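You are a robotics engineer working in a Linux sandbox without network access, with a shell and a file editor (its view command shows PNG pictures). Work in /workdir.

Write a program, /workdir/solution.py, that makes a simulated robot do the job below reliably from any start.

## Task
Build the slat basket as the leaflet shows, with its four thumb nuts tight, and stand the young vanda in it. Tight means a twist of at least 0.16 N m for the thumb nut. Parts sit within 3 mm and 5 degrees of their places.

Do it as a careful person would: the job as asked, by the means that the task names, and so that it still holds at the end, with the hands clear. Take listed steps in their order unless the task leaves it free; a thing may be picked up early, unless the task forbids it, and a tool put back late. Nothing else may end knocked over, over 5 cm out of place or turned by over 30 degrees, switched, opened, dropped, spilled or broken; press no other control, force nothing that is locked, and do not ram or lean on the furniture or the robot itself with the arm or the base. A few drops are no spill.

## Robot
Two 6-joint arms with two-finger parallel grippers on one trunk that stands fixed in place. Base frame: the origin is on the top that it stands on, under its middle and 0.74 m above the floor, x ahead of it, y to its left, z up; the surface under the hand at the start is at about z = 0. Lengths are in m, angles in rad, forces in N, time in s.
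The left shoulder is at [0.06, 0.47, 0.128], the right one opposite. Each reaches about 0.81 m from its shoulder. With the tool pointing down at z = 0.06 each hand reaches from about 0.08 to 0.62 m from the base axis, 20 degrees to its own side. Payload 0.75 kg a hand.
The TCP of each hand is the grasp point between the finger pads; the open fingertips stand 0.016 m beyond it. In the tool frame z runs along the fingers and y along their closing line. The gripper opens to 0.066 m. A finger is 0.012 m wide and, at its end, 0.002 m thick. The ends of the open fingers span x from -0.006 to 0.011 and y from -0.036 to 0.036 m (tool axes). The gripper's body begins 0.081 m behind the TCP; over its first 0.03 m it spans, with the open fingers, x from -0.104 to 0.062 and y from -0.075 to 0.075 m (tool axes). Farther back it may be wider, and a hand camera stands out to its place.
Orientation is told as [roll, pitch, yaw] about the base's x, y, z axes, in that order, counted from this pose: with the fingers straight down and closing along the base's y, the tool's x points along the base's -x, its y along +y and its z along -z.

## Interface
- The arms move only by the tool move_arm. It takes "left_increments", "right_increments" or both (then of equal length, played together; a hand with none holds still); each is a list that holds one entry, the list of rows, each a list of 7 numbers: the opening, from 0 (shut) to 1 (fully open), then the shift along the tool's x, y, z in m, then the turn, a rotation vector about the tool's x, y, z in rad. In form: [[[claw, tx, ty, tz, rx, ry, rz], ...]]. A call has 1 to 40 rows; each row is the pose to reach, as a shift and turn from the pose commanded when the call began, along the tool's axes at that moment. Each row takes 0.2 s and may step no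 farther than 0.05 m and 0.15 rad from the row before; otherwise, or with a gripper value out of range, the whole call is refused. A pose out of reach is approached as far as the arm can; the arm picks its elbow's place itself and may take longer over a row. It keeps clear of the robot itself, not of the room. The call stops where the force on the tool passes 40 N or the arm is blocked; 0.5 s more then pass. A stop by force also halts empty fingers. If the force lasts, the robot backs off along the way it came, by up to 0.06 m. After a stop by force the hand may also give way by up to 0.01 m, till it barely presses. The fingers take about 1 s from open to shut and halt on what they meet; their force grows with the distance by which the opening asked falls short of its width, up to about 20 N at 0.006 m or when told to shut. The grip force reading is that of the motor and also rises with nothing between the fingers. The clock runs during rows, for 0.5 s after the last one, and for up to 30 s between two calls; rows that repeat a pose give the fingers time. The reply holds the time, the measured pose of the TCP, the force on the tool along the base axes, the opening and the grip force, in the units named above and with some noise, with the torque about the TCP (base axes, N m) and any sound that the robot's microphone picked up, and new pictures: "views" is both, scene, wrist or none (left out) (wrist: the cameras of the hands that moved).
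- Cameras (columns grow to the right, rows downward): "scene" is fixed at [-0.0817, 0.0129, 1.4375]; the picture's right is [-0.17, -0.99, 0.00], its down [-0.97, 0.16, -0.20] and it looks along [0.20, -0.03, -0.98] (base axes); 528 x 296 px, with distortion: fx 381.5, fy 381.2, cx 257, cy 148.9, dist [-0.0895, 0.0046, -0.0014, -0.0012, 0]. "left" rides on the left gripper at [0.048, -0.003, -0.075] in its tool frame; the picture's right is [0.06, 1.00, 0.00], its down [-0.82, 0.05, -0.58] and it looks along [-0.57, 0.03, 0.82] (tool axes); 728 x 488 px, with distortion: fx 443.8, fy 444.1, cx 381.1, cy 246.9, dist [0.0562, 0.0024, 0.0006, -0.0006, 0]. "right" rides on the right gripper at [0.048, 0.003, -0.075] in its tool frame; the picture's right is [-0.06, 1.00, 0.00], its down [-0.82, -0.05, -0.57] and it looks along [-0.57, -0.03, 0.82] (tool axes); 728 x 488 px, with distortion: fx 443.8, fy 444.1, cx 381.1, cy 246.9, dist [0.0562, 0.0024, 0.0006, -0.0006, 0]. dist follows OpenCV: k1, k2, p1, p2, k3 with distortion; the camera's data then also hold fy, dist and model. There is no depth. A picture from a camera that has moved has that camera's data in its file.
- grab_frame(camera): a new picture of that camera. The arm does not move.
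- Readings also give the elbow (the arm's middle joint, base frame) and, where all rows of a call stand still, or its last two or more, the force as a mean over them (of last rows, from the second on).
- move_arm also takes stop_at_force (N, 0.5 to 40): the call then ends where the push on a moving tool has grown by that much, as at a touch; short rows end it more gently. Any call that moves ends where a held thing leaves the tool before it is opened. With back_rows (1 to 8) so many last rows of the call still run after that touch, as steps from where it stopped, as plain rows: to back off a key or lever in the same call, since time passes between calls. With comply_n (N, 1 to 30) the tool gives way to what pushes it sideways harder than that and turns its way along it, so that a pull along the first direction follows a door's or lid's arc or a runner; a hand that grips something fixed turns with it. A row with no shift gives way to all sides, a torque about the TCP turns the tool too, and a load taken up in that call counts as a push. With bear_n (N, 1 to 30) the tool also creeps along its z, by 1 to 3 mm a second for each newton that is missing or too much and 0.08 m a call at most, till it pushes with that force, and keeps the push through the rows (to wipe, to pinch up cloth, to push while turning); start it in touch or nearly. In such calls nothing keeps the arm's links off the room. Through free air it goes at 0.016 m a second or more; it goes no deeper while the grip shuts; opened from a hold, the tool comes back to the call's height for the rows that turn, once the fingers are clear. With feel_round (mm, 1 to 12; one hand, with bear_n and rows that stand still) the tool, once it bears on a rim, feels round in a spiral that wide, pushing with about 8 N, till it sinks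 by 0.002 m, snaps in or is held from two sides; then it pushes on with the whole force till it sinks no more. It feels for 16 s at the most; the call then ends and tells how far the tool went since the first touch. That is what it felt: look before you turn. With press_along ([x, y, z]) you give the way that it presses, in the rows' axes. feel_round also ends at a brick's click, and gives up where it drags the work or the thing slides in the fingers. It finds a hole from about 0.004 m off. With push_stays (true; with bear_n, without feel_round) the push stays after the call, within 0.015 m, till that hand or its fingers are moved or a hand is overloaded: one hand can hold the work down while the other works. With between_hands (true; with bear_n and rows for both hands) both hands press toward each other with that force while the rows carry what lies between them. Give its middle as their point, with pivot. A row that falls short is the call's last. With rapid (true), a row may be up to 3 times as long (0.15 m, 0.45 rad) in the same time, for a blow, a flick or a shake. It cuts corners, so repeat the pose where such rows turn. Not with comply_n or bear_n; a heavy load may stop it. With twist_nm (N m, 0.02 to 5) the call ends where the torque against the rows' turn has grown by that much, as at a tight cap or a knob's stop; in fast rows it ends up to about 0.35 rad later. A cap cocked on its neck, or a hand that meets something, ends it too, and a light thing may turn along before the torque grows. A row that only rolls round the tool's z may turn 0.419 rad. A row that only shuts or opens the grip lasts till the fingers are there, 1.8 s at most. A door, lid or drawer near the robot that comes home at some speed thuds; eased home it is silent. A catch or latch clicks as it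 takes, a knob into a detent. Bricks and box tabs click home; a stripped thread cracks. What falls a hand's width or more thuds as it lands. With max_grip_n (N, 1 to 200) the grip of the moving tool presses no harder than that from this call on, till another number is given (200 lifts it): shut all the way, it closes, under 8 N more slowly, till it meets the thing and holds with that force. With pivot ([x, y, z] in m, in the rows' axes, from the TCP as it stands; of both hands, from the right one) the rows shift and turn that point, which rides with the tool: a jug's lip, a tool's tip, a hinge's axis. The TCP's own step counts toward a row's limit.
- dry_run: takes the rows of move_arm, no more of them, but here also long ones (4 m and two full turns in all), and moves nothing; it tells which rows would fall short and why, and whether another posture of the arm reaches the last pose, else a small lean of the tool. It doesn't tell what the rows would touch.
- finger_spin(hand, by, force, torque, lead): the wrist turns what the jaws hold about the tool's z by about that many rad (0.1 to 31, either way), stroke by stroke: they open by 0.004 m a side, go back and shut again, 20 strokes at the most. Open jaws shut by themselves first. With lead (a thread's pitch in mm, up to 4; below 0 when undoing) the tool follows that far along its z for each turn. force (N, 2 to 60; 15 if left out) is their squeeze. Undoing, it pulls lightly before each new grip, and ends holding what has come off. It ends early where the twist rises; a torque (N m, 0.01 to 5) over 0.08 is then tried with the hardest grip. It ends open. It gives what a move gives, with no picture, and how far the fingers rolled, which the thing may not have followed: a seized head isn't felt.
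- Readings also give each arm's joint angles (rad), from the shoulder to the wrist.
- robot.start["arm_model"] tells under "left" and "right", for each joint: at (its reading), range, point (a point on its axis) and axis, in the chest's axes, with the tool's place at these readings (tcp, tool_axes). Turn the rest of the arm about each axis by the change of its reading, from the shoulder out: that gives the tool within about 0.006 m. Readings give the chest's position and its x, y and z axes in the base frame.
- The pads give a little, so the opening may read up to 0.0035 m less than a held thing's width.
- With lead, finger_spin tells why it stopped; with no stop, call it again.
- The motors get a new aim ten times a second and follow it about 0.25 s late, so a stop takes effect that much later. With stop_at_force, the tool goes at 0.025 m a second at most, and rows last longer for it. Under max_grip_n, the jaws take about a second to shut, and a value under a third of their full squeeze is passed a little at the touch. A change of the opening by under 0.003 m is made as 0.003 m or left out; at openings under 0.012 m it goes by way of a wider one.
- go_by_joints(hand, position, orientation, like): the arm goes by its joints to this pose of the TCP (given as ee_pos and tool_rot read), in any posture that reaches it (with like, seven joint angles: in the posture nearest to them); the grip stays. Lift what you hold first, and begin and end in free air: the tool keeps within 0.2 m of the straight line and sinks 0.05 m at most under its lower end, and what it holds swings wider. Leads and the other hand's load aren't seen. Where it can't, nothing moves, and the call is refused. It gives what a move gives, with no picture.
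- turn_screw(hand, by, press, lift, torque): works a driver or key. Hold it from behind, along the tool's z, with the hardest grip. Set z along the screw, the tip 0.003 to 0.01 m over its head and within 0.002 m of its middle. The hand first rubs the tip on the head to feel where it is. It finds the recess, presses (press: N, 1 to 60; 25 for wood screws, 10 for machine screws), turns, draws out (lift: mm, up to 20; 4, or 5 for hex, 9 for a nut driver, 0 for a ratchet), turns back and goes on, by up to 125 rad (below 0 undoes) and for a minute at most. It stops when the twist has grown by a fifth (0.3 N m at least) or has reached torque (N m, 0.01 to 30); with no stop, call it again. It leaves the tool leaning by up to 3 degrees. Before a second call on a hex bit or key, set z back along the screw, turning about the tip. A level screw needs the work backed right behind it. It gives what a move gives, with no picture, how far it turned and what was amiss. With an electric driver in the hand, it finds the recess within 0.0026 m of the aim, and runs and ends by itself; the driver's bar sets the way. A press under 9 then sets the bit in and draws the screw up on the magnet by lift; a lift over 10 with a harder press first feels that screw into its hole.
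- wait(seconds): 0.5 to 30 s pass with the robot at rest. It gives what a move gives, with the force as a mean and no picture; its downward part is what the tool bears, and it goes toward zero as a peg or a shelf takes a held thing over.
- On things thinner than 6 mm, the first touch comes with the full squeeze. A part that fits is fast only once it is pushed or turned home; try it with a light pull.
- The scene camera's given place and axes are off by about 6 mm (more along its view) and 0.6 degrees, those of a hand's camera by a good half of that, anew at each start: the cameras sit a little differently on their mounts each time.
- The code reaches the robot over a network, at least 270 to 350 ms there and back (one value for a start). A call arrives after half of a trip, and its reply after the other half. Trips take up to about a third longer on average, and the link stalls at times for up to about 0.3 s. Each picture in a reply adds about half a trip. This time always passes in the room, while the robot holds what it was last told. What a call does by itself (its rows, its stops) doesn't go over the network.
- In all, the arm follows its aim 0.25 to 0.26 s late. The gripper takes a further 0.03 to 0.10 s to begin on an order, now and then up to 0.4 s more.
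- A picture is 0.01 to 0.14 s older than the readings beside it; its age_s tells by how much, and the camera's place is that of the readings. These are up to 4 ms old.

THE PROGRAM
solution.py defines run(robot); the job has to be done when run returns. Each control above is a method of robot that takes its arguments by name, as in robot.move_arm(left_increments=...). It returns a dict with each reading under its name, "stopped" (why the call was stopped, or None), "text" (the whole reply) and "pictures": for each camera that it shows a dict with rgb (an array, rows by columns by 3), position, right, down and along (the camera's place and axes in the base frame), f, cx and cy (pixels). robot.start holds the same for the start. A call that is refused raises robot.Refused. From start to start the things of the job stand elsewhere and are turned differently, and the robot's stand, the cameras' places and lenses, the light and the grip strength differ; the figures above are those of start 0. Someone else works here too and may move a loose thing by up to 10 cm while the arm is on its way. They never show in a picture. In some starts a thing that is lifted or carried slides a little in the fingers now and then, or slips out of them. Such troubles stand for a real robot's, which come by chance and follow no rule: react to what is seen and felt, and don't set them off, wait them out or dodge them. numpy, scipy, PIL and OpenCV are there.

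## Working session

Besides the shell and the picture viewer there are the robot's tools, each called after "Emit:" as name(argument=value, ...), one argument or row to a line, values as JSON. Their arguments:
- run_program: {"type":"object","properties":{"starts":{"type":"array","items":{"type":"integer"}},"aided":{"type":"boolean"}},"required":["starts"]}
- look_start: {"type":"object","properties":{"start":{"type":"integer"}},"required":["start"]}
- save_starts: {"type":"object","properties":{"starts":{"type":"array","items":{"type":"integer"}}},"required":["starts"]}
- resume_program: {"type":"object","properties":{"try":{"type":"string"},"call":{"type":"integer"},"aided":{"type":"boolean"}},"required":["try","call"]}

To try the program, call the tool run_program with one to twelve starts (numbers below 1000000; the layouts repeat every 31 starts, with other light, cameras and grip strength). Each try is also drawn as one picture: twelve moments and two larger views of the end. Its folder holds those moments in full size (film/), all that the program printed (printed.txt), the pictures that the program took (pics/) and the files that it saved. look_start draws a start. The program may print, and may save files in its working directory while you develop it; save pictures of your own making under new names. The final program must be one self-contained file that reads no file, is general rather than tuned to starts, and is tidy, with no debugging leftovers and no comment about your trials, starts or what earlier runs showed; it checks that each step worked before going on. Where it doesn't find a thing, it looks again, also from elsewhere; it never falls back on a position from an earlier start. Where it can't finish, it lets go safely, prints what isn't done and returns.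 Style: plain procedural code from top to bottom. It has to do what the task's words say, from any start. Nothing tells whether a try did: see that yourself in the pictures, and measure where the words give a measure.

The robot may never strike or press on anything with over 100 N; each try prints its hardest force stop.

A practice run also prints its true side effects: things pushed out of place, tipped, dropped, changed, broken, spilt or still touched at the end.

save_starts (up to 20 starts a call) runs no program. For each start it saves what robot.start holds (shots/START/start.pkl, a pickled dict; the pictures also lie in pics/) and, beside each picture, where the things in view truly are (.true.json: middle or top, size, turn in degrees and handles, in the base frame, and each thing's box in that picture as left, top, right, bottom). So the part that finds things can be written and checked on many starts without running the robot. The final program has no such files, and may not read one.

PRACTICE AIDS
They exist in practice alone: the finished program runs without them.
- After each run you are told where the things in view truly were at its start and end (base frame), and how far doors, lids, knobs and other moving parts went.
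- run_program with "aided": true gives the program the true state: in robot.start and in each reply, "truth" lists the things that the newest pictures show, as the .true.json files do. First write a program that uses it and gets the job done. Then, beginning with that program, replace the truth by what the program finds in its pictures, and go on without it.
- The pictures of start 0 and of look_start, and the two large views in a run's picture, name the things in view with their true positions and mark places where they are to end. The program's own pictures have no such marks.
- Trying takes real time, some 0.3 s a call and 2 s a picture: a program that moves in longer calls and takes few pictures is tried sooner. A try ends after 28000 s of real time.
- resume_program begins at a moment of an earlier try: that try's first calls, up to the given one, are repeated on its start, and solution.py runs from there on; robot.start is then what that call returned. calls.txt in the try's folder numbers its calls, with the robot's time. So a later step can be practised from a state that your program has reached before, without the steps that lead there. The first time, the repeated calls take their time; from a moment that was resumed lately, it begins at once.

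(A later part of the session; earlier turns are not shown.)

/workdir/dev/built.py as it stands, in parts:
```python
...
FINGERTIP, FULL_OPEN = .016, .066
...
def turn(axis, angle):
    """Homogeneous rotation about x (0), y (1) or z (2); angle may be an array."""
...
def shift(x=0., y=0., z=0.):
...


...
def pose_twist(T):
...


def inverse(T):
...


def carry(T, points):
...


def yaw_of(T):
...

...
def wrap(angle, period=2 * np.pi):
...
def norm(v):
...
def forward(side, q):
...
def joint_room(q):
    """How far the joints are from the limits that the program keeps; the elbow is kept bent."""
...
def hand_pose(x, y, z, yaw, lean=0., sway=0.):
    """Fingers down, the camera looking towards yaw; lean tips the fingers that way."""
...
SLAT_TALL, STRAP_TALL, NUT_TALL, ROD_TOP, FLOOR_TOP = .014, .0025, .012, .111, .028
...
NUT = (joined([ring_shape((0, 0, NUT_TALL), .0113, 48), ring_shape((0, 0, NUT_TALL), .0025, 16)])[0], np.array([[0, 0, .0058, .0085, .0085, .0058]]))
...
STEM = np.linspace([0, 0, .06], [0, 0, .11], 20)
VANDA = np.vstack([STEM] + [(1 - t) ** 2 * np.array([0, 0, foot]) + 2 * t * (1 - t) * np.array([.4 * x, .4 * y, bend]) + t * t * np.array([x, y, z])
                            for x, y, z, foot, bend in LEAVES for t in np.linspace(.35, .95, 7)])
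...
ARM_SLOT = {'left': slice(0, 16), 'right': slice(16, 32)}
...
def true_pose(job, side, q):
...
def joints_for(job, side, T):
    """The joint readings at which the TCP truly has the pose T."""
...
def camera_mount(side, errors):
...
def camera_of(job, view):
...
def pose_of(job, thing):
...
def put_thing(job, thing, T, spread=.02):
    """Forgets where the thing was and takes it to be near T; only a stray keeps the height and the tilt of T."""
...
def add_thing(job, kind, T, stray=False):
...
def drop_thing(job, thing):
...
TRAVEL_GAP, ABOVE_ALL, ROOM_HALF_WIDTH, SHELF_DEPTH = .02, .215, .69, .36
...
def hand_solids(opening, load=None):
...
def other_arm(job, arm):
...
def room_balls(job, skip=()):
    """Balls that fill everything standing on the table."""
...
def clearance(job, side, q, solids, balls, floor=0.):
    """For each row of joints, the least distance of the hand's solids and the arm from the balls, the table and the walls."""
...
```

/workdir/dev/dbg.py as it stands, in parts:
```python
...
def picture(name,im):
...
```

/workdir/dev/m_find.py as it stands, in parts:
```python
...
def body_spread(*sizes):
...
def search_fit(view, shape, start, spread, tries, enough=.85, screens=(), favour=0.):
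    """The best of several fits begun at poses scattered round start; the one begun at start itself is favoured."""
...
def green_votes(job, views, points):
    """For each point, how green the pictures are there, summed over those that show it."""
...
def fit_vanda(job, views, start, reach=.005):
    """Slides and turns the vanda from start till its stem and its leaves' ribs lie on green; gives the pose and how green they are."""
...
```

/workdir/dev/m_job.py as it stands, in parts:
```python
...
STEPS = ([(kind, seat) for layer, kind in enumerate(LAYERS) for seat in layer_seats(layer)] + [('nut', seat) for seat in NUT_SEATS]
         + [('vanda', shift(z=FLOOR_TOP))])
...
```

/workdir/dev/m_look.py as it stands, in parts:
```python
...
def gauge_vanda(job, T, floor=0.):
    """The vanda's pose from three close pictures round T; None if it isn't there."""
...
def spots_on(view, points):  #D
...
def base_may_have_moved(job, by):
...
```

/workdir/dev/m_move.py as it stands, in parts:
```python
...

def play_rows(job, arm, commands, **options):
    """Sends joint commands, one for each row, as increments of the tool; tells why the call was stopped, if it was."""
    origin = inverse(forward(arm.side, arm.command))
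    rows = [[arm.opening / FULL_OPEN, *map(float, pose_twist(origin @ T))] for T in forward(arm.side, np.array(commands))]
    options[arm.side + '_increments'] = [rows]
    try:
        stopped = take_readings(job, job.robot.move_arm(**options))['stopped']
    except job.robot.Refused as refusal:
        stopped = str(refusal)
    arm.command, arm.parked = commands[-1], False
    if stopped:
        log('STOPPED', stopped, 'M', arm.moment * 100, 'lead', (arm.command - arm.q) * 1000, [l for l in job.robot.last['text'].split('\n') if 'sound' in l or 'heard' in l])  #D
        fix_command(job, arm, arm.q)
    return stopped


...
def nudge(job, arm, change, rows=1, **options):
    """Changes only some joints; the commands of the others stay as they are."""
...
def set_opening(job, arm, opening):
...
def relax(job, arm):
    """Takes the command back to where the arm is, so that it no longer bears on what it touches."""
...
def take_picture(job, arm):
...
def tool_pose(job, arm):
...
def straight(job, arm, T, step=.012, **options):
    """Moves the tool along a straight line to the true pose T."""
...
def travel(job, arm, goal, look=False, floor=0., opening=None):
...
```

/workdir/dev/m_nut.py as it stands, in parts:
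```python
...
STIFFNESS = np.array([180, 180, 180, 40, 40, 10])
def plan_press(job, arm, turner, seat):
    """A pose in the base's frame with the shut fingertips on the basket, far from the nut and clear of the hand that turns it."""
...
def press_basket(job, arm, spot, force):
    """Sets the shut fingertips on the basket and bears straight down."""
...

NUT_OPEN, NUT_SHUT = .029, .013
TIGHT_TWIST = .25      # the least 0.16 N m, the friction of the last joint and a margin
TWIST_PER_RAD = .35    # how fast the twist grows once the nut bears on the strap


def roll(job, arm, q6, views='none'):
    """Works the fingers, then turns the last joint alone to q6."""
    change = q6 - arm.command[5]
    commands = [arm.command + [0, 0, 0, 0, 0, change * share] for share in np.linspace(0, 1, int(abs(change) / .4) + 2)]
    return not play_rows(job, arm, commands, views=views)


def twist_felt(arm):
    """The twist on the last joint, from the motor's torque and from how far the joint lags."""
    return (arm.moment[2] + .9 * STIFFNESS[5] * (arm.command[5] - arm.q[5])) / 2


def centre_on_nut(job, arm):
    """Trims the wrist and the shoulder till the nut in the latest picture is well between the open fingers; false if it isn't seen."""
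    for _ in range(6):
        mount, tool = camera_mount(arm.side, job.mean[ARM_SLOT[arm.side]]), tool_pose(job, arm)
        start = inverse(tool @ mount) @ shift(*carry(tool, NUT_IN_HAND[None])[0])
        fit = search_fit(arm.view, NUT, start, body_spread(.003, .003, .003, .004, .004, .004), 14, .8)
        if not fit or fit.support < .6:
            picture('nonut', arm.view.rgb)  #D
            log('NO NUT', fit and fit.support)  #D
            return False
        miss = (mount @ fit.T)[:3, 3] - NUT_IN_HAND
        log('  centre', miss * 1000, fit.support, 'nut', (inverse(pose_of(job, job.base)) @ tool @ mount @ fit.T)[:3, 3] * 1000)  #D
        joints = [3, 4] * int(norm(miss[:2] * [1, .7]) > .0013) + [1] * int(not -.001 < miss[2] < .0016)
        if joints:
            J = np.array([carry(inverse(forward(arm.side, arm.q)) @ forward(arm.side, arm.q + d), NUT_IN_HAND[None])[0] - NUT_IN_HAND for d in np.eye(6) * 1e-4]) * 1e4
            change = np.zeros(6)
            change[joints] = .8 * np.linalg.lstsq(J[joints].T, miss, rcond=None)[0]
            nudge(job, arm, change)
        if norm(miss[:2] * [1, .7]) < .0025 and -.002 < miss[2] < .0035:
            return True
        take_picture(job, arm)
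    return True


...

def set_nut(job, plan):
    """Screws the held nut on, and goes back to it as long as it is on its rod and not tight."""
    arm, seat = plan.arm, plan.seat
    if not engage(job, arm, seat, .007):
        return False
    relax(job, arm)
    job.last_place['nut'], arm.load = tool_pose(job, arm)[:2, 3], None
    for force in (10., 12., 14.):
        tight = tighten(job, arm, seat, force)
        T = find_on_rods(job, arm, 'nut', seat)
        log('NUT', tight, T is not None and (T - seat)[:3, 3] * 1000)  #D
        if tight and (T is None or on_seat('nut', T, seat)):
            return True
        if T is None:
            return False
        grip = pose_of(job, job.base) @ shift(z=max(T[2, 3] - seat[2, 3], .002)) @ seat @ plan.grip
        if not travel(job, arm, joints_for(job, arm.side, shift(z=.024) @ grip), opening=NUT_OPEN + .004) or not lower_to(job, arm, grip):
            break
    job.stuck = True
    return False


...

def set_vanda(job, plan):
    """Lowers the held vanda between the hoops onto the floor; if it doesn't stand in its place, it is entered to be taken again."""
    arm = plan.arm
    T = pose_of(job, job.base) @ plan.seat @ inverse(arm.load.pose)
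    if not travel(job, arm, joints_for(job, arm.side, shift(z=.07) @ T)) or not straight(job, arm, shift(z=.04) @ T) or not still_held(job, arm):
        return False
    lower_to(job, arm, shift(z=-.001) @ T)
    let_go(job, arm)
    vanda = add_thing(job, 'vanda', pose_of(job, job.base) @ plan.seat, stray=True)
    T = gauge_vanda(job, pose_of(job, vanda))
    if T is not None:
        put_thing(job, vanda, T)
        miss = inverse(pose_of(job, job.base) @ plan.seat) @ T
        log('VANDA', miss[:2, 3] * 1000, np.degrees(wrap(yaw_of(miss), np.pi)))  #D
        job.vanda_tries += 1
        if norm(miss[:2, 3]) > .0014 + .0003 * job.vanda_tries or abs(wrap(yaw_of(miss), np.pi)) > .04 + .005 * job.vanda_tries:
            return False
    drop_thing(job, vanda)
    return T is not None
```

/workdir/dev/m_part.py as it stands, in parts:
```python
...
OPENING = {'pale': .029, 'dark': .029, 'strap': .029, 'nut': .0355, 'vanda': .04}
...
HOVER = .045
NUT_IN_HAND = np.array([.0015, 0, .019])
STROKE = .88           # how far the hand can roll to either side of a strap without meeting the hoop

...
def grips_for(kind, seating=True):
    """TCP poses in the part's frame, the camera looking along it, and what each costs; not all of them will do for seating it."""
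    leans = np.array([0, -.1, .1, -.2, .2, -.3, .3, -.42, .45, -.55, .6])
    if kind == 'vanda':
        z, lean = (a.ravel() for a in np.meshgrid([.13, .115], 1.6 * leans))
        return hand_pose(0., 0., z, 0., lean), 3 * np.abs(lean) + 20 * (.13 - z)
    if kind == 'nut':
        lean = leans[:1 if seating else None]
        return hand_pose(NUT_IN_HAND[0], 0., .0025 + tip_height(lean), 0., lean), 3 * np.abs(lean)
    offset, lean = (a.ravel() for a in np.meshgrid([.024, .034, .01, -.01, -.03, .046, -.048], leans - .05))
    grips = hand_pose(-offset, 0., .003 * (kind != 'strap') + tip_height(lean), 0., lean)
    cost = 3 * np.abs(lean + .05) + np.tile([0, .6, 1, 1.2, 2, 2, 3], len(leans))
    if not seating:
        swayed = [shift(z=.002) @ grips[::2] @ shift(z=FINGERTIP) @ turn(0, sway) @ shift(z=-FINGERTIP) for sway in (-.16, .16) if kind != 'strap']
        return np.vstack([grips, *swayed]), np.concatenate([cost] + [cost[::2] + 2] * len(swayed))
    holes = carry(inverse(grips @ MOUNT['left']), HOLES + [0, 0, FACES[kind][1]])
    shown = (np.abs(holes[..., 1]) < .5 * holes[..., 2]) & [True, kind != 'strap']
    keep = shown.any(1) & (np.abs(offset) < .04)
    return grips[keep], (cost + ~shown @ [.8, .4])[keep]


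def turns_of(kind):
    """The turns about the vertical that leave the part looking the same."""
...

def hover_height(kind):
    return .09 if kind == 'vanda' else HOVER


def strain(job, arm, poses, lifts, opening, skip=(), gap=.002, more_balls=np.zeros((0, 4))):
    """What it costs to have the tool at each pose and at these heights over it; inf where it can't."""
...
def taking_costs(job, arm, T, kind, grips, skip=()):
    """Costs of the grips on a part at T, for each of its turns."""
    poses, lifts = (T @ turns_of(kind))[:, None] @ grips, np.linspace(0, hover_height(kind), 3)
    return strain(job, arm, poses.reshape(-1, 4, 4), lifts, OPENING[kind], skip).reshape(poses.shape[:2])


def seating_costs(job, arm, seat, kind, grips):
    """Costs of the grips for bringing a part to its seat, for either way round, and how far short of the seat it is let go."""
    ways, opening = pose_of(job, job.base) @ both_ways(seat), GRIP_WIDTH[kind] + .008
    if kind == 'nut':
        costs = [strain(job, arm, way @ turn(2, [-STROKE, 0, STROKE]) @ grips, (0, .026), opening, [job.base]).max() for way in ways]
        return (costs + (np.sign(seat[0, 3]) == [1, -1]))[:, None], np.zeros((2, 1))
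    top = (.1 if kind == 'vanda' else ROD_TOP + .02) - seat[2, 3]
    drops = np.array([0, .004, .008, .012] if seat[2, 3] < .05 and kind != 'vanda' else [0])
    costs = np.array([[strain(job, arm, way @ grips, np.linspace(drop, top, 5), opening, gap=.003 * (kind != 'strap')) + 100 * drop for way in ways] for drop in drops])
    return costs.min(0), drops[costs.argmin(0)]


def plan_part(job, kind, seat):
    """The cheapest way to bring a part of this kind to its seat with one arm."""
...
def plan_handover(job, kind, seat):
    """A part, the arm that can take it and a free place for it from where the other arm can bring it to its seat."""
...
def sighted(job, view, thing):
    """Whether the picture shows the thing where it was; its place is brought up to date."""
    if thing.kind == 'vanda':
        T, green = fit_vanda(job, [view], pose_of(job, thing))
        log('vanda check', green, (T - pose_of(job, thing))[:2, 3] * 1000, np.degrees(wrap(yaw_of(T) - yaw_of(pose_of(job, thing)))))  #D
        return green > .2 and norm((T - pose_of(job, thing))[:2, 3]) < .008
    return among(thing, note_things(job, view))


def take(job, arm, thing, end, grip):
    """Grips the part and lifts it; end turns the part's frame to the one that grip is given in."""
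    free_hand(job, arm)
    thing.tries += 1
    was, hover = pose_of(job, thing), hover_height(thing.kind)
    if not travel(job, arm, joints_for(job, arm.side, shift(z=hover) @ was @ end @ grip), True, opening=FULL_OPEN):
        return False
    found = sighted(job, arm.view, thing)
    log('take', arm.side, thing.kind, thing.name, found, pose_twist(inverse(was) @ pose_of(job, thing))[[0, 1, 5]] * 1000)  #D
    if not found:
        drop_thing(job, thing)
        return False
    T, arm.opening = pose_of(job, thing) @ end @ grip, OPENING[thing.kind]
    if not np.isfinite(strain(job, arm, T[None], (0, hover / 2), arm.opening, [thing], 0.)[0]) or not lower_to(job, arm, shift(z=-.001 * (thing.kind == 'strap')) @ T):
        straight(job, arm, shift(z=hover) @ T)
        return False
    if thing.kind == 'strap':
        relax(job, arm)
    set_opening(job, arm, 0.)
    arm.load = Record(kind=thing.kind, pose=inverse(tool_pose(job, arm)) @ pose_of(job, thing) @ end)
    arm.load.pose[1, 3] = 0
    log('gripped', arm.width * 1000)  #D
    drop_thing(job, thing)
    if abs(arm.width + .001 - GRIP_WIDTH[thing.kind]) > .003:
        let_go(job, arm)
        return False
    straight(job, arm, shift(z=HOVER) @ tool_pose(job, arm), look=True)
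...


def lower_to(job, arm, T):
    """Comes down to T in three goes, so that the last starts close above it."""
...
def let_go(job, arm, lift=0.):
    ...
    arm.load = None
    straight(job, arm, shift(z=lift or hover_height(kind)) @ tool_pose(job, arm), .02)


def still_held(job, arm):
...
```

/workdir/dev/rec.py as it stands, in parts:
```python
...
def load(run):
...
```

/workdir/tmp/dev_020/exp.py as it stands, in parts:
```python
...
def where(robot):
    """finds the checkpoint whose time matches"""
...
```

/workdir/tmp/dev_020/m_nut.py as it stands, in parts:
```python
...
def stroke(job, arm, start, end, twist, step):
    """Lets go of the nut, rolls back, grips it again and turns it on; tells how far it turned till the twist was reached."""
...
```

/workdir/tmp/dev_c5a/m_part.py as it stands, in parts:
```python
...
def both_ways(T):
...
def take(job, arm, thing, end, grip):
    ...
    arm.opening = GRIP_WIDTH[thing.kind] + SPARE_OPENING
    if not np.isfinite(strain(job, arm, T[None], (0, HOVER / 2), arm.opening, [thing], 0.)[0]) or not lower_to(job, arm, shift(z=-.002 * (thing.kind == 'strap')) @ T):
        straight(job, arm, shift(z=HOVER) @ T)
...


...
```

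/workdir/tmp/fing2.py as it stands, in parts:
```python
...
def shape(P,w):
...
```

```bash
cd /workdir; cp -r dev tmp/dev_022; python3 - <<'EOF'
import re
def sub(f,a,b,n=1):
    s=open(f).read(); assert s.count(a)>=1,(f,a); open(f,'w').write(s.replace(a,b) if n==0 else s.replace(a,b,n))
P='dev/m_part.py'
sub(P,"""        z, lean = (a.ravel() for a in np.meshgrid([.13, .115], 1.6 * leans))
        return hand_pose(0., 0., z, 0., lean), 3 * np.abs(lean) + 20 * (.13 - z)
""","""        z, yaw, lean = (a.ravel() for a in np.meshgrid([.1, .125], np.arange(10) * np.pi / 10, np.arange(-.6, .91, .15)))
        spared = np.abs(np.sin(yaw) - np.minimum(2 * np.abs(lean), 1))    # an upright hand straddles the leaves, a leaning one passes under them
        return hand_pose(0., 0., z, yaw, lean) @ shift(x=-.002), 2 * np.abs(lean) + 10 * (z - .1) + .5 * spared
""")
sub(P,"""def hover_height(kind):
    return .09 if kind == 'vanda' else HOVER
""","""def backed_off(kind, T):
    \"\"\"Where the tool waits before it takes a part with the pose T, and after it has let go there.\"\"\"
    return shift(z=.02) @ T @ shift(z=-.08) if kind == 'vanda' else shift(z=HOVER) @ T
""")
sub(P,"""    poses, lifts = (T @ turns_of(kind))[:, None] @ grips, np.linspace(0, hover_height(kind), 3)
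    return strain(job, arm, poses.reshape(-1, 4, 4), lifts, OPENING[kind], skip).reshape(poses.shape[:2])
""","""    poses = ((T @ turns_of(kind))[:, None] @ grips).reshape(-1, 4, 4)
    cost = strain(job, arm, poses, (0, HOVER / 2, HOVER), OPENING[kind], skip)
    if kind == 'vanda':
        cost += strain(job, arm, backed_off(kind, poses), (0,), FULL_OPEN, skip)
    return cost.reshape(-1, len(grips))
""")
sub(P,"""    top = (.1 if kind == 'vanda' else ROD_TOP + .02) - seat[2, 3]
    drops = np.array([0, .004, .008, .012] if seat[2, 3] < .05 and kind != 'vanda' else [0])
""","""    top = ROD_TOP + .02 - seat[2, 3]
    if kind == 'vanda':
        costs = taking_costs(job, arm, ways[0], kind, grips) + [strain(job, arm, way @ grips, (top,), opening) for way in ways]
        return costs, np.zeros(costs.shape)
    drops = np.array([0, .004, .008, .012] if seat[2, 3] < .05 else [0])
""")
sub(P,"""        T, green = fit_vanda(job, [view], pose_of(job, thing))
        log('vanda check', green, (T - pose_of(job, thing))[:2, 3] * 1000, np.degrees(wrap(yaw_of(T) - yaw_of(pose_of(job, thing)))))  #D
        return green > .2 and norm((T - pose_of(job, thing))[:2, 3]) < .008
""","""        green = green_votes(job, [view], carry(pose_of(job, thing), VANDA))
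        log('vanda check', [(part.sum(), np.count_nonzero(part)) for part in np.split(green, [len(STEM)])])  #D
        picture('vandacheck', spots_on(view, carry(inverse(camera_of(job, view)) @ pose_of(job, thing), VANDA)))  #D
        return green.sum() > 0 and green[:len(STEM)].sum() >= 0
""")
sub(P,"""    was, hover = pose_of(job, thing), hover_height(thing.kind)
    if not travel(job, arm, joints_for(job, arm.side, shift(z=hover) @ was @ end @ grip), True, opening=FULL_OPEN):
""","""    was = pose_of(job, thing)  #D
    if not travel(job, arm, joints_for(job, arm.side, backed_off(thing.kind, pose_of(job, thing) @ end @ grip)), True, opening=FULL_OPEN):
""")
sub(P,"(0, hover / 2), arm.opening","(0, HOVER / 2), arm.opening")
sub(P,"        straight(job, arm, shift(z=hover) @ T)\n","        straight(job, arm, backed_off(thing.kind, T))\n")
sub(P,"    arm.load.pose[1, 3] = 0\n","    arm.load.pose[1, 3] = inverse(grip)[1, 3]\n")
sub(P,"shift(z=lift or hover_height(kind)) @ tool_pose(job, arm), .02)","shift(z=lift) @ tool_pose(job, arm) if lift else backed_off(kind, tool_pose(job, arm)), .02)")
sub(P,"STROKE = .88 ","STROKE = .83 ")
M='dev/m_move.py'
sub(M,"def play_rows(job, arm, commands, **options):","def play_rows(job, arm, commands, openings=None, **options):")
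sub(M,"""    rows = [[arm.opening / FULL_OPEN, *map(float, pose_twist(origin @ T))] for T in forward(arm.side, np.array(commands))]
""","""    openings = openings or [arm.opening] * len(commands)
    rows = [[opening / FULL_OPEN, *map(float, pose_twist(origin @ T))] for opening, T in zip(openings, forward(arm.side, np.array(commands)))]
""")
s=open('dev/m_nut.py').read()
a=s.index("NUT_OPEN, NUT_SHUT ="); b=s.index("def set_nut(")
s=s[:a]+'''NUT_OPEN, NUT_SHUT = .029, .013
TIGHT_TWIST = .19      # the least 0.16 N m and a margin
TWIST_PER_RAD = .35    # how fast the twist grows once the nut bears on the strap


def roll(job, arm, q6, views='none'):
    """Works the fingers, then turns the last joint alone to q6."""
    change = q6 - arm.command[5]
    commands = [arm.command + [0, 0, 0, 0, 0, change * share] for share in np.linspace(0, 1, int(abs(change) / .416) + 2)]
    return not play_rows(job, arm, commands, views=views)


def three_strokes(job, arm):
    """Shuts and turns, opens and turns back, and ends shut at the end of the third stroke."""
    forth = 2 * STROKE * np.array([0, .25, .5, .75, 1, 1])
    turned, arm.opening = np.tile(np.r_[forth, forth[-1] - forth], 3)[:-7], NUT_SHUT
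    return not play_rows(job, arm, [arm.command + [0, 0, 0, 0, 0, angle] for angle in turned], 3 * (6 * [NUT_SHUT] + 6 * [NUT_OPEN]), views='none')


def twist_felt(arm):
    """The twist on the last joint, from the motor's torque and from how far the joint lags."""
    return (arm.moment[2] + .9 * STIFFNESS[5] * (arm.command[5] - arm.q[5])) / 2


def centre_on_nut(job, arm, slack):
    """Trims the wrist and the shoulder till the nut in the latest picture is between the open fingers; gives its place, None if it isn't seen."""
    for _ in range(6):
        mount, tool = camera_mount(arm.side, job.mean[ARM_SLOT[arm.side]]), tool_pose(job, arm)
        start = inverse(tool @ mount) @ shift(*carry(tool, NUT_IN_HAND[None])[0])
        fit = search_fit(arm.view, NUT, start, body_spread(.003, .003, .003, .004, .004, .004), 14, .8)
        if not fit or fit.support < .6:
            picture('nonut', arm.view.rgb)  #D
            log('NO NUT', fit and fit.support)  #D
            return None
        miss = (mount @ fit.T)[:3, 3] - NUT_IN_HAND
        log('  centre', miss * 1000, fit.support, 'nut', (inverse(pose_of(job, job.base)) @ tool @ mount @ fit.T)[:3, 3] * 1000)  #D
        off = np.abs(miss - [0, 0, .0006]) / [slack, .003, .0018]
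        joints = [3, 4] * int(off[:2].max() > 1) + [1] * int(off[2] > 1)
        if joints:
            J = np.array([carry(inverse(forward(arm.side, arm.q)) @ forward(arm.side, arm.q + d), NUT_IN_HAND[None])[0] - NUT_IN_HAND for d in np.eye(6) * 1e-4]) * 1e4
            change = np.zeros(6)
            change[joints] = np.linalg.lstsq(J[joints].T, miss * np.where(off > 1, .7, .2), rcond=None)[0]
            nudge(job, arm, change)
        if off.max() < 1.7:
            break
        take_picture(job, arm)
    return (tool @ mount @ fit.T)[:3, 3]


def felt_stroke(job, arm, end, friction, most):
    """One stroke, in ever shorter steps as the twist grows; gives the twists felt and whether three steps in a row met the full twist."""
    arm.opening, felt = NUT_SHUT, []
    while arm.command[5] < end - .03:
        step = STROKE if most < .055 else max(.07, (TIGHT_TWIST - .04 - most) / TWIST_PER_RAD)
        if not roll(job, arm, min(arm.command[5] + step, end)) or arm.width < NUT_SHUT + .005:
            log('OFF NUT', arm.width * 1000)  #D
            break
        felt.append(twist_felt(arm) - friction)
        most = max(most, felt[-1])
        if len(felt) > 2 and min(felt[-3:]) > TIGHT_TWIST - .035 and np.mean(felt[-3:]) > TIGHT_TWIST:
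            return felt, True
    return felt, False


def run_down(job, arm, middle, seat, trail):
    """Spins the nut down and tight, noting its places in trail. Where the fingers slip round it first, two slips at the full twist will do."""
    frictions, most, slips = [.06], 0., 0
    for _ in range(36):
        arm.opening = NUT_OPEN
        place = centre_on_nut(job, arm, .002 if len(frictions) < 9 else .0013) if roll(job, arm, middle - STROKE, 'wrist') else None
        if place is None:
            return False
        trail.append(place)
        if len(frictions) < 9 and place[2] > seat[2, 3] + .0012 and frictions[-1] < np.median(frictions) + .08:
            three_strokes(job, arm)
            frictions.append(twist_felt(arm))
            log('strokes', frictions[-1] * 100, 'w', arm.width * 1000, 'F', other_arm(job, arm).force)  #D
            continue
        frictions += [np.median(frictions)] * (9 - len(frictions))
        felt, tight = felt_stroke(job, arm, middle + STROKE, np.median(frictions), most)
        log('stroke', tight, np.median(frictions) * 100, np.array(felt) * 100, 'w', arm.width * 1000, 'F', other_arm(job, arm).force)  #D
        most = max(felt, default=0.)
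        slips += sum(twist > TIGHT_TWIST - .025 for twist in felt) > 1
        if tight or slips > 1:
            return True
    return False


def follow_basket(job, before, after):
    """Moves the basket's known pose as two of its points have moved."""
    (x0, y0, _), (x1, y1, _) = before[1] - before[0], after[1] - after[0]
    move = shift(*np.mean(after, 0)[:2]) @ turn(2, np.arctan2(y1, x1) - np.arctan2(y0, x0)) @ shift(*-np.mean(before, 0)[:2])
    log('basket followed', (move @ pose_of(job, job.base) - pose_of(job, job.base))[:2, 3] * 1000, np.degrees(yaw_of(move)))  #D
    put_thing(job, job.base, move @ pose_of(job, job.base), .002)


def tighten(job, arm, seat, force):
    """Turns the nut between the fingers tight while the other hand holds the basket; both hands then rise."""
    holder, middle, tight, trail = other_arm(job, arm), arm.q[5], False, []
    for _ in range(4):
        spot = plan_press(job, holder, arm, seat)
        pressing = spot is not None and press_basket(job, holder, spot, force)
        if pressing:
            tip = tool_pose(job, holder) @ [0, 0, FINGERTIP, 1]
            tight = run_down(job, arm, middle, seat, trail)
            arm.opening = NUT_OPEN
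            roll(job, arm, middle)
            if trail:
                follow_basket(job, [tip[:3], trail[0]], [(tool_pose(job, holder) @ [0, 0, FINGERTIP, 1])[:3], trail[-1]])
        if tool_pose(job, holder)[2, 3] < ABOVE_ALL:
            relax(job, holder)
            straight(job, holder, shift(z=.04) @ tool_pose(job, holder), .008, free=False)
        if pressing:
            break
    set_opening(job, arm, NUT_OPEN)
    straight(job, arm, shift(z=.03) @ tool_pose(job, arm))
    base_may_have_moved(job, .002)
    return tight


'''+s[b:]
a=s.index("def set_vanda(")
s=s[:a]+'''def stand_vanda(job, arm, seat):
    """Stands the held vanda on the basket's floor and measures it there; gives its entry and the grip that it was let go with."""
    lower_to(job, arm, shift(z=-.001) @ pose_of(job, job.base) @ seat @ inverse(arm.load.pose))
    q = arm.q
    let_go(job, arm)
    vanda = add_thing(job, 'vanda', pose_of(job, job.base) @ seat, stray=True)
    T = gauge_vanda(job, pose_of(job, vanda))
    if T is None:
        drop_thing(job, vanda)
        return None, None
    put_thing(job, vanda, T)
    return vanda, inverse(T) @ true_pose(job, arm.side, q)


def set_vanda(job, plan):
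    """Lowers the held vanda between the hoops, and takes it up again as it was let go till it stands in the middle."""
    arm = plan.arm
    T = pose_of(job, job.base) @ plan.seat @ inverse(arm.load.pose)
    if not travel(job, arm, joints_for(job, arm.side, shift(z=.095) @ T)) or not straight(job, arm, shift(z=HOVER) @ T):
        return False
    while still_held(job, arm):
        seat = min(both_ways(plan.seat), key=lambda way: abs(yaw_of(inverse(pose_of(job, job.base) @ way) @ tool_pose(job, arm) @ arm.load.pose)))
        vanda, grip = stand_vanda(job, arm, seat)
        if vanda is None:
            break
        miss = inverse(pose_of(job, job.base) @ seat) @ pose_of(job, vanda)
        log('VANDA', miss[:2, 3] * 1000, np.degrees(wrap(yaw_of(miss), np.pi)))  #D
        job.vanda_tries += 1
        if norm(miss[:2, 3]) < .0014 + .0003 * job.vanda_tries and abs(wrap(yaw_of(miss), np.pi)) < .04 + .005 * job.vanda_tries:
            drop_thing(job, vanda)
            return True
        if job.vanda_tries > 5 or not take(job, arm, vanda, np.eye(4), grip):
            break
    return False
'''
open('dev/m_nut.py','w').write(s)
EOF
python3 dev/build.py
python3 - <<'EOF'
import sys; sys.path.insert(0,'dev')
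import pickle,numpy as np,time
from m_job import *
j=pickle.load(open('runs/022_start0/job_0930_p18.pkl','rb'))
for y in (-.13,-.06,0,.05,.1,.14,.17):
  for yaw in (-.3,0.1):
    j.mean[j.base.slot]=.35,y,yaw; j.room=shift(.35,.02)
    t=time.time(); p=plan_part(j,*STEPS[18])
    if p:
        g=p.grip; T=pose_of(j,j.base)@p.seat@g
        print(y,yaw,p.arm.side,round(p.cost,2),'z',g[2,3].round(3),'axis',(T[:3,2]*100).round(),'q',joints_for(j,p.arm.side,T),round(time.time()-t,1))
    else:
        p=plan_handover(j,*STEPS[18]); print(y,yaw,'handover',p and (p.cost,p.spot[:2,3]*1000),round(time.time()-t,1))
EOF
```

```text
unused local a in rod_shape
unused local b in rod_shape
unused local opening in hand_solids
unused local skip in room_balls
unused local planes in clearance
unused local local in clearance
unused local side in dense_path
unused local origin in play_rows
unused local marks in spaced
unused local spin in straight
unused local along in bar_from_hole
unused local colour in candidates
unused local job in missing
unused local opening in seating_costs
unused local top in seating_costs
unused local drop in seating_costs
unused local more in plan_handover
unused local spread in find_on_rods
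unused local tools in handy_shift
unused local others in handy_shift
unused local own in handy_shift
unused local turner in plan_press
unused local tip in press_basket
unused local layer in layer_seats
unused globals ['layer_seats', 'rod_shape']
twice []
1974 lines
-0.13 -0.3 right 0.0 z 0.1 axis [   0.   -0. -100.] q [ 0.9  0.3  1.5 -0.   1.3  1.2] 0.5
-0.13 0.1 right 0.0 z 0.1 axis [   0.    0. -100.] q [ 0.9  0.3  1.5 -0.   1.3  0.8] 0.4
-0.06 -0.3 right 0.36 z 0.1 axis [ 15.   0. -99.] q [ 1.   0.5  1.3 -0.2  1.3 -2.1] 0.4
-0.06 0.1 right 0.36 z 0.1 axis [ 15.  -3. -99.] q [ 1.   0.5  1.2 -0.2  1.4 -1.8] 0.4
0 -0.3 right 0.78 z 0.099 axis [ -0.  30. -96.] q [1.  0.5 1.2 0.1 1.2 2.5] 0.3
0 0.1 right 0.78 z 0.101 axis [  6.  29. -96.] q [ 1.   0.5  1.2  0.1  1.2 -0.4] 0.3
0.05 -0.3 right 1.15 z 0.101 axis [ 13.  42. -90.] q [ 1.   0.6  1.1  0.1  1.  -0.2] 0.4
0.05 0.1 right 1.47 z 0.126 axis [ 12.  55. -83.] q [ 1.   0.5  1.2  0.2  0.9 -0.4] 0.4
0.1 -0.3 right 2.24 z 0.126 axis [ 39.  56. -73.] q [ 1.2  0.6  1.2 -0.2  0.7  0.3] 0.4
0.1 0.1 right 2.24 z 0.126 axis [ 14.  67. -73.] q [ 1.   0.6  1.1  0.3  0.7 -0.4] 0.4
0.14 -0.3 right 4.17 z 0.127 axis [ 23.  75. -62.] q [ 1.1  0.6  1.1  0.3  0.5 -0.3] 0.4
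0.14 0.1 handover (np.float64(6.661338147750939e-16), array([220.,  20.])) 4.9
0.17 -0.3 handover (np.float64(6.661338147750939e-16), array([180.,   0.])) 4.7
0.17 0.1 handover (np.float64(6.661338147750939e-16), array([120., -20.])) 4.6
```

```bash
cd /workdir; cat > tmp/t7.py <<'EOF'
import sys; sys.path.insert(0,'dev')
import pickle,numpy as np,time,glob
from m_job import *
def load(f):
    j=pickle.load(open(f,'rb'))
    for a in j.arms.values():
        if not hasattr(a,'barred'): a.barred=[]
    for k,v in dict(last_place={},stuck=False,vanda_tries=0,base_known=True).items():
        if not hasattr(j,k): setattr(j,k,v)
    for t in j.things:
        if not hasattr(t,'lie'): t.lie=np.eye(4); t.stray=False
    return j
if __name__=='__main__':
  j=load('runs/020_start7/job_0242_p11.pkl')
  print('base',j.mean[j.base.slot]*1000,'leaflet',(j.room[:2,3]+j.leaflet)*1000)
  for t in j.things: print(t.kind,j.mean[t.slot]*1000)
  t=[t for t in j.things if t.kind=='pale'][0]
  grips,_=grips_for('pale',False)
  for arm in j.arms.values():
    poses=((pose_of(j,t)@turns_of('pale'))[:,None]@grips).reshape(-1,4,4)
    q=joints_for(j,arm.side,shift(z=np.array([0,.0225,.045]))[:,None]@poses); room=joint_room(q).min(0); able=room>.06
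    print(arm.side,able.sum())
    if not able.any(): continue
    sets={'leaflet':j.leaflet_balls,'rest':room_balls(j,[t])[len(FIXTURES)+len(j.leaflet_balls):]}
    g={k:clearance(j,arm.side,q[:,able].reshape(-1,6),hand_solids(.029),b,-.01).reshape(3,-1).min(0) for k,b in sets.items()}
    best=np.argsort(-np.minimum(g['leaflet'],g['rest']))[:6]
    for b in best: print(poses[able][b][:3,3]*1000,poses[able][b][:3,2]*100,g['leaflet'][b]*1000,g['rest'][b]*1000,room[able][b])
EOF
python3 tmp/t7.py; ls tmp/*.py; ls runs/020_start7/pics | tail -3
```

```text
base [359.7 -62.2  29.2] leaflet [545.8 -53.7]
base [359.7 -62.2  29.2]
strap [ 112.4 -248.3  128.7]
nut [ 467.5 -107.9    2.5]
pale [  513.3   -34.5 -1657.7]
strap [232.3 269.9 620.7]
nut [149.3 -40.4  26.2]
nut [ 96.9  68.7 -24.9]
nut [511.8 239.4 -19.6]
vanda [ 482.5 -450.4 1127.8]
left 8
[512.9 -10.4  22.9] [ 12.5 -39.7 -90.9] 3.582139983773231 1.905128903687001 0.08025755689351155
[511.6 -24.4  20. ] [ 12.  -45.9 -88. ] 1.3027130812406535 -1.4985244870185845 0.09710561469813311
[511.6 -24.4  22.9] [ 11.4 -52.8 -84.2] -1.7081540822982793 -0.8234953656792634 0.17719028810867543
[512.9 -10.4  22.9] [ 11.4 -52.8 -84.2] -1.7172884941101079 3.8076756373047838 0.22436060005665892
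[511.6 -24.4  19.2] [ 11.  -56.9 -81.5] -2.9906504601240163 -1.4245104193687432 0.19522698834980712
[515.9  -4.6  17.3] [ -4.9 -56.3 -82.5] -19.15372021496296 12.024060617794271 0.09246131627284537
right 70
[509.3 -80.3  20.1] [  1.3  14.9 -98.9] 0.20575106143951374 2.9254179298877725 0.23664656349323954
[510.4 -68.3  20.1] [  1.3  14.9 -98.9] -0.1287651062011723 7.504984349012376 0.1146842846575889
[509.2 -82.3  19.1] [  1.3  14.9 -98.9] -0.19584640860557598 3.8026772290468225 0.24390898173560072
[510.4 -68.3  20.6] [  2.1  24.6 -96.9] -2.048328965902329 4.038521632552148 0.2629837103156599
[511.2 -58.4  20.6] [  2.1  24.6 -96.9] -2.1435734629631047 4.661985285580159 0.22369249340809683
[510.7 -64.4  19. ] [  2.1  24.6 -96.9] -2.1937046945095067 4.4252915158867845 0.24639884385066646
tmp/ba.py
tmp/fing.py
tmp/fing2.py
tmp/fr.py
tmp/k.py
tmp/k2.py
tmp/k3.py
tmp/lay.py
tmp/mock.py
tmp/st.py
tmp/t.py
tmp/t1.py
tmp/t10.py
tmp/t11.py
tmp/t12.py
tmp/t2.py
tmp/t20.py
tmp/t21.py
tmp/t22.py
tmp/t23.py
tmp/t24.py
tmp/t3.py
tmp/t30.py
tmp/t31.py
tmp/t32.py
tmp/t4.py
tmp/t5.py
tmp/t6.py
tmp/t7.py
tmp/t8.py
tmp/t9.py
279_right.png
284_right.json
284_right.png
```

```bash
cd /workdir; cat tmp/mock.py | head -80; echo ------; cat tmp/lay.py | head -60; ls shots | tr '\n' ' '; nproc
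```

```text
# offline smoke test: perfect kinematics, perception stubbed from truth
import sys; sys.path.insert(0,'/workdir/dev')
import m_job,m_part,m_look,m_move,m_find; from m_job import *; from tu import *
def mkjob(s):
    job,V=pickle.load(open(f'/workdir/tmp/cal{s}.pkl','rb')); job.dice=np.random.default_rng(0); job.surveyed=True; job.leaflet=np.array([.193,0]); job.leaflet_balls=leaflet_balls(job.room@shift(x=.193))
    tv=[t for t in truth(s) if 'vanda' in t['name']][0]; add_thing(job,'vanda',flat_pose(*tv['centre'][:2],np.radians(tv['yaw'])))
    for W in V:
        for v in W[:6]: note_things(job,v)
    job.arms={sd:new_arm(sd) for sd in SIDES}; job.open_view={}
    for k,(sd,a) in enumerate(job.arms.items()): a.q=park_joints(sd); a.command=a.q+a.sag; a.view=job.open_view[sd]=V[k][0]; a.parked=True
    return job
def fake_rows(job,arm,commands,**o):
    arm.command=commands[-1]; arm.q=arm.command-arm.sag-arm.edge*arm.play; arm.parked=False; job.t+=.2*len(commands)+.9; return {'stopped':None}
m_move.play_rows=fake_rows
if __name__=='__main__':
  for s in map(int,sys.argv[1:]):
    job=mkjob(s); job.t=0; t0=time.time()
    cells=table_cells(job); m_look.note_things=lambda *a:[]; m_look.missing=lambda j:[]; survey(job); print('survey t',job.t,time.time()-t0)
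    out=[]
    while len(job.placed)<14:
        n=len(job.placed); kind=LAYERS[n//2]; seat=layer_seats(n//2)[n%2]; t0=time.time()
        p=plan_part(job,kind,seat)
        if p is None:
            p=plan_handover(job,kind,seat)
            if p is None: out.append('FAIL'); break
            put_thing(job,p.thing,p.spot); out.append(f'H{p.cost:.1f}({time.time()-t0:.0f}s)'); continue
        arm=p.arm; free_hand(job,arm); ok=travel(job,arm,joints_for(job,arm.side,shift(z=HOVER)@pose_of(job,p.thing)@p.end@p.grip),opening=FULL_OPEN)
        drop_thing(job,p.thing); arm.load=Record(kind=kind,pose=inverse(p.grip)); arm.opening=0; arm.width=.016
        q=seat_joints(job,arm,p.seat,ROD_TOP); q[1]-=.028; ok2=travel(job,arm,q); arm.load=None; job.placed.append((kind,seat))
        ok3=look_at(job,arm,carry(pose_of(job,job.base),BASE[0][::12,:3]),.27,haste=.12) is not None
        out.append(f"{arm.side[0]}{p.cost:.1f}/{-p.grip[0,3]*1000:.0f}/{p.grip[0,2]:.2f}/{p.drop*1000:.0f}{'' if ok and ok2 and ok3 else (ok,ok2,ok3)}")
    print(s,*out,'t',round(job.t))
------
import json,numpy as np,cv2
S=300
W=np.full((6*230,6*330,3),255,np.uint8)
col={'dark slat':(0,0,120),'pale slat':(0,160,230),'hanger strap':(120,120,120),'young vanda':(0,160,0),'thumb nut':(255,0,0)}
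allt=[]
for s in range(31):
    im=np.full((230,330,3),255,np.uint8)
    f=lambda x,y:(int(165-y*S),int(210-x*S))
    seen=[]
    for c in ['scene','left','right']:
        for t in json.load(open(f'shots/{s}/pics/000_{c}.true.json'))['things']:
            if t['centre'] in [u['centre'] for u in seen]: continue
            seen.append(t)
    for t in seen:
        x,y,_=t['centre']; a=np.radians(t['yaw']); l,w,_=t['size']
        P=[f(x+i*l/2*np.cos(a)-j*w/2*np.sin(a),y+i*l/2*np.sin(a)+j*w/2*np.cos(a)) for i,j in [(1,1),(1,-1),(-1,-1),(-1,1)]]
        cv2.fillPoly(im,[np.array(P)],col.get(t['name'],(255,0,255)))
        allt.append((s,t))
    for y in (.47,-.47): cv2.circle(im,f(.06,y),int(.09*S),(0,0,0),1)
    cv2.circle(im,f(0,0),10,(0,0,0),1)
    cv2.putText(im,str(s),(5,15),0,.5,(0,0,0)); cv2.rectangle(im,(0,0),(329,229),(0,0,0))
    W[s//6*230:s//6*230+230,s%6*330:s%6*330+330]=im
cv2.imwrite('tmp/a.png',W)
for n in set(t['name'] for s,t in allt):
    C=np.array([t['centre'] for s,t in allt if t['name']==n]); print(n,C.min(0),C.max(0),set(tuple(t['size']) for s,t in allt if t['name']==n), set(t['tilt'] for s,t in allt if t['name']==n))
for s,t in allt:
    if t['name']=='young vanda': print(s,t['centre'],t['yaw'],t['size'], t.keys())
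0 1 10 11 12 13 14 15 16 17 18 19 2 20 21 22 23 24 25 26 27 28 29 3 30 4 5 6 7 8 9 2
```

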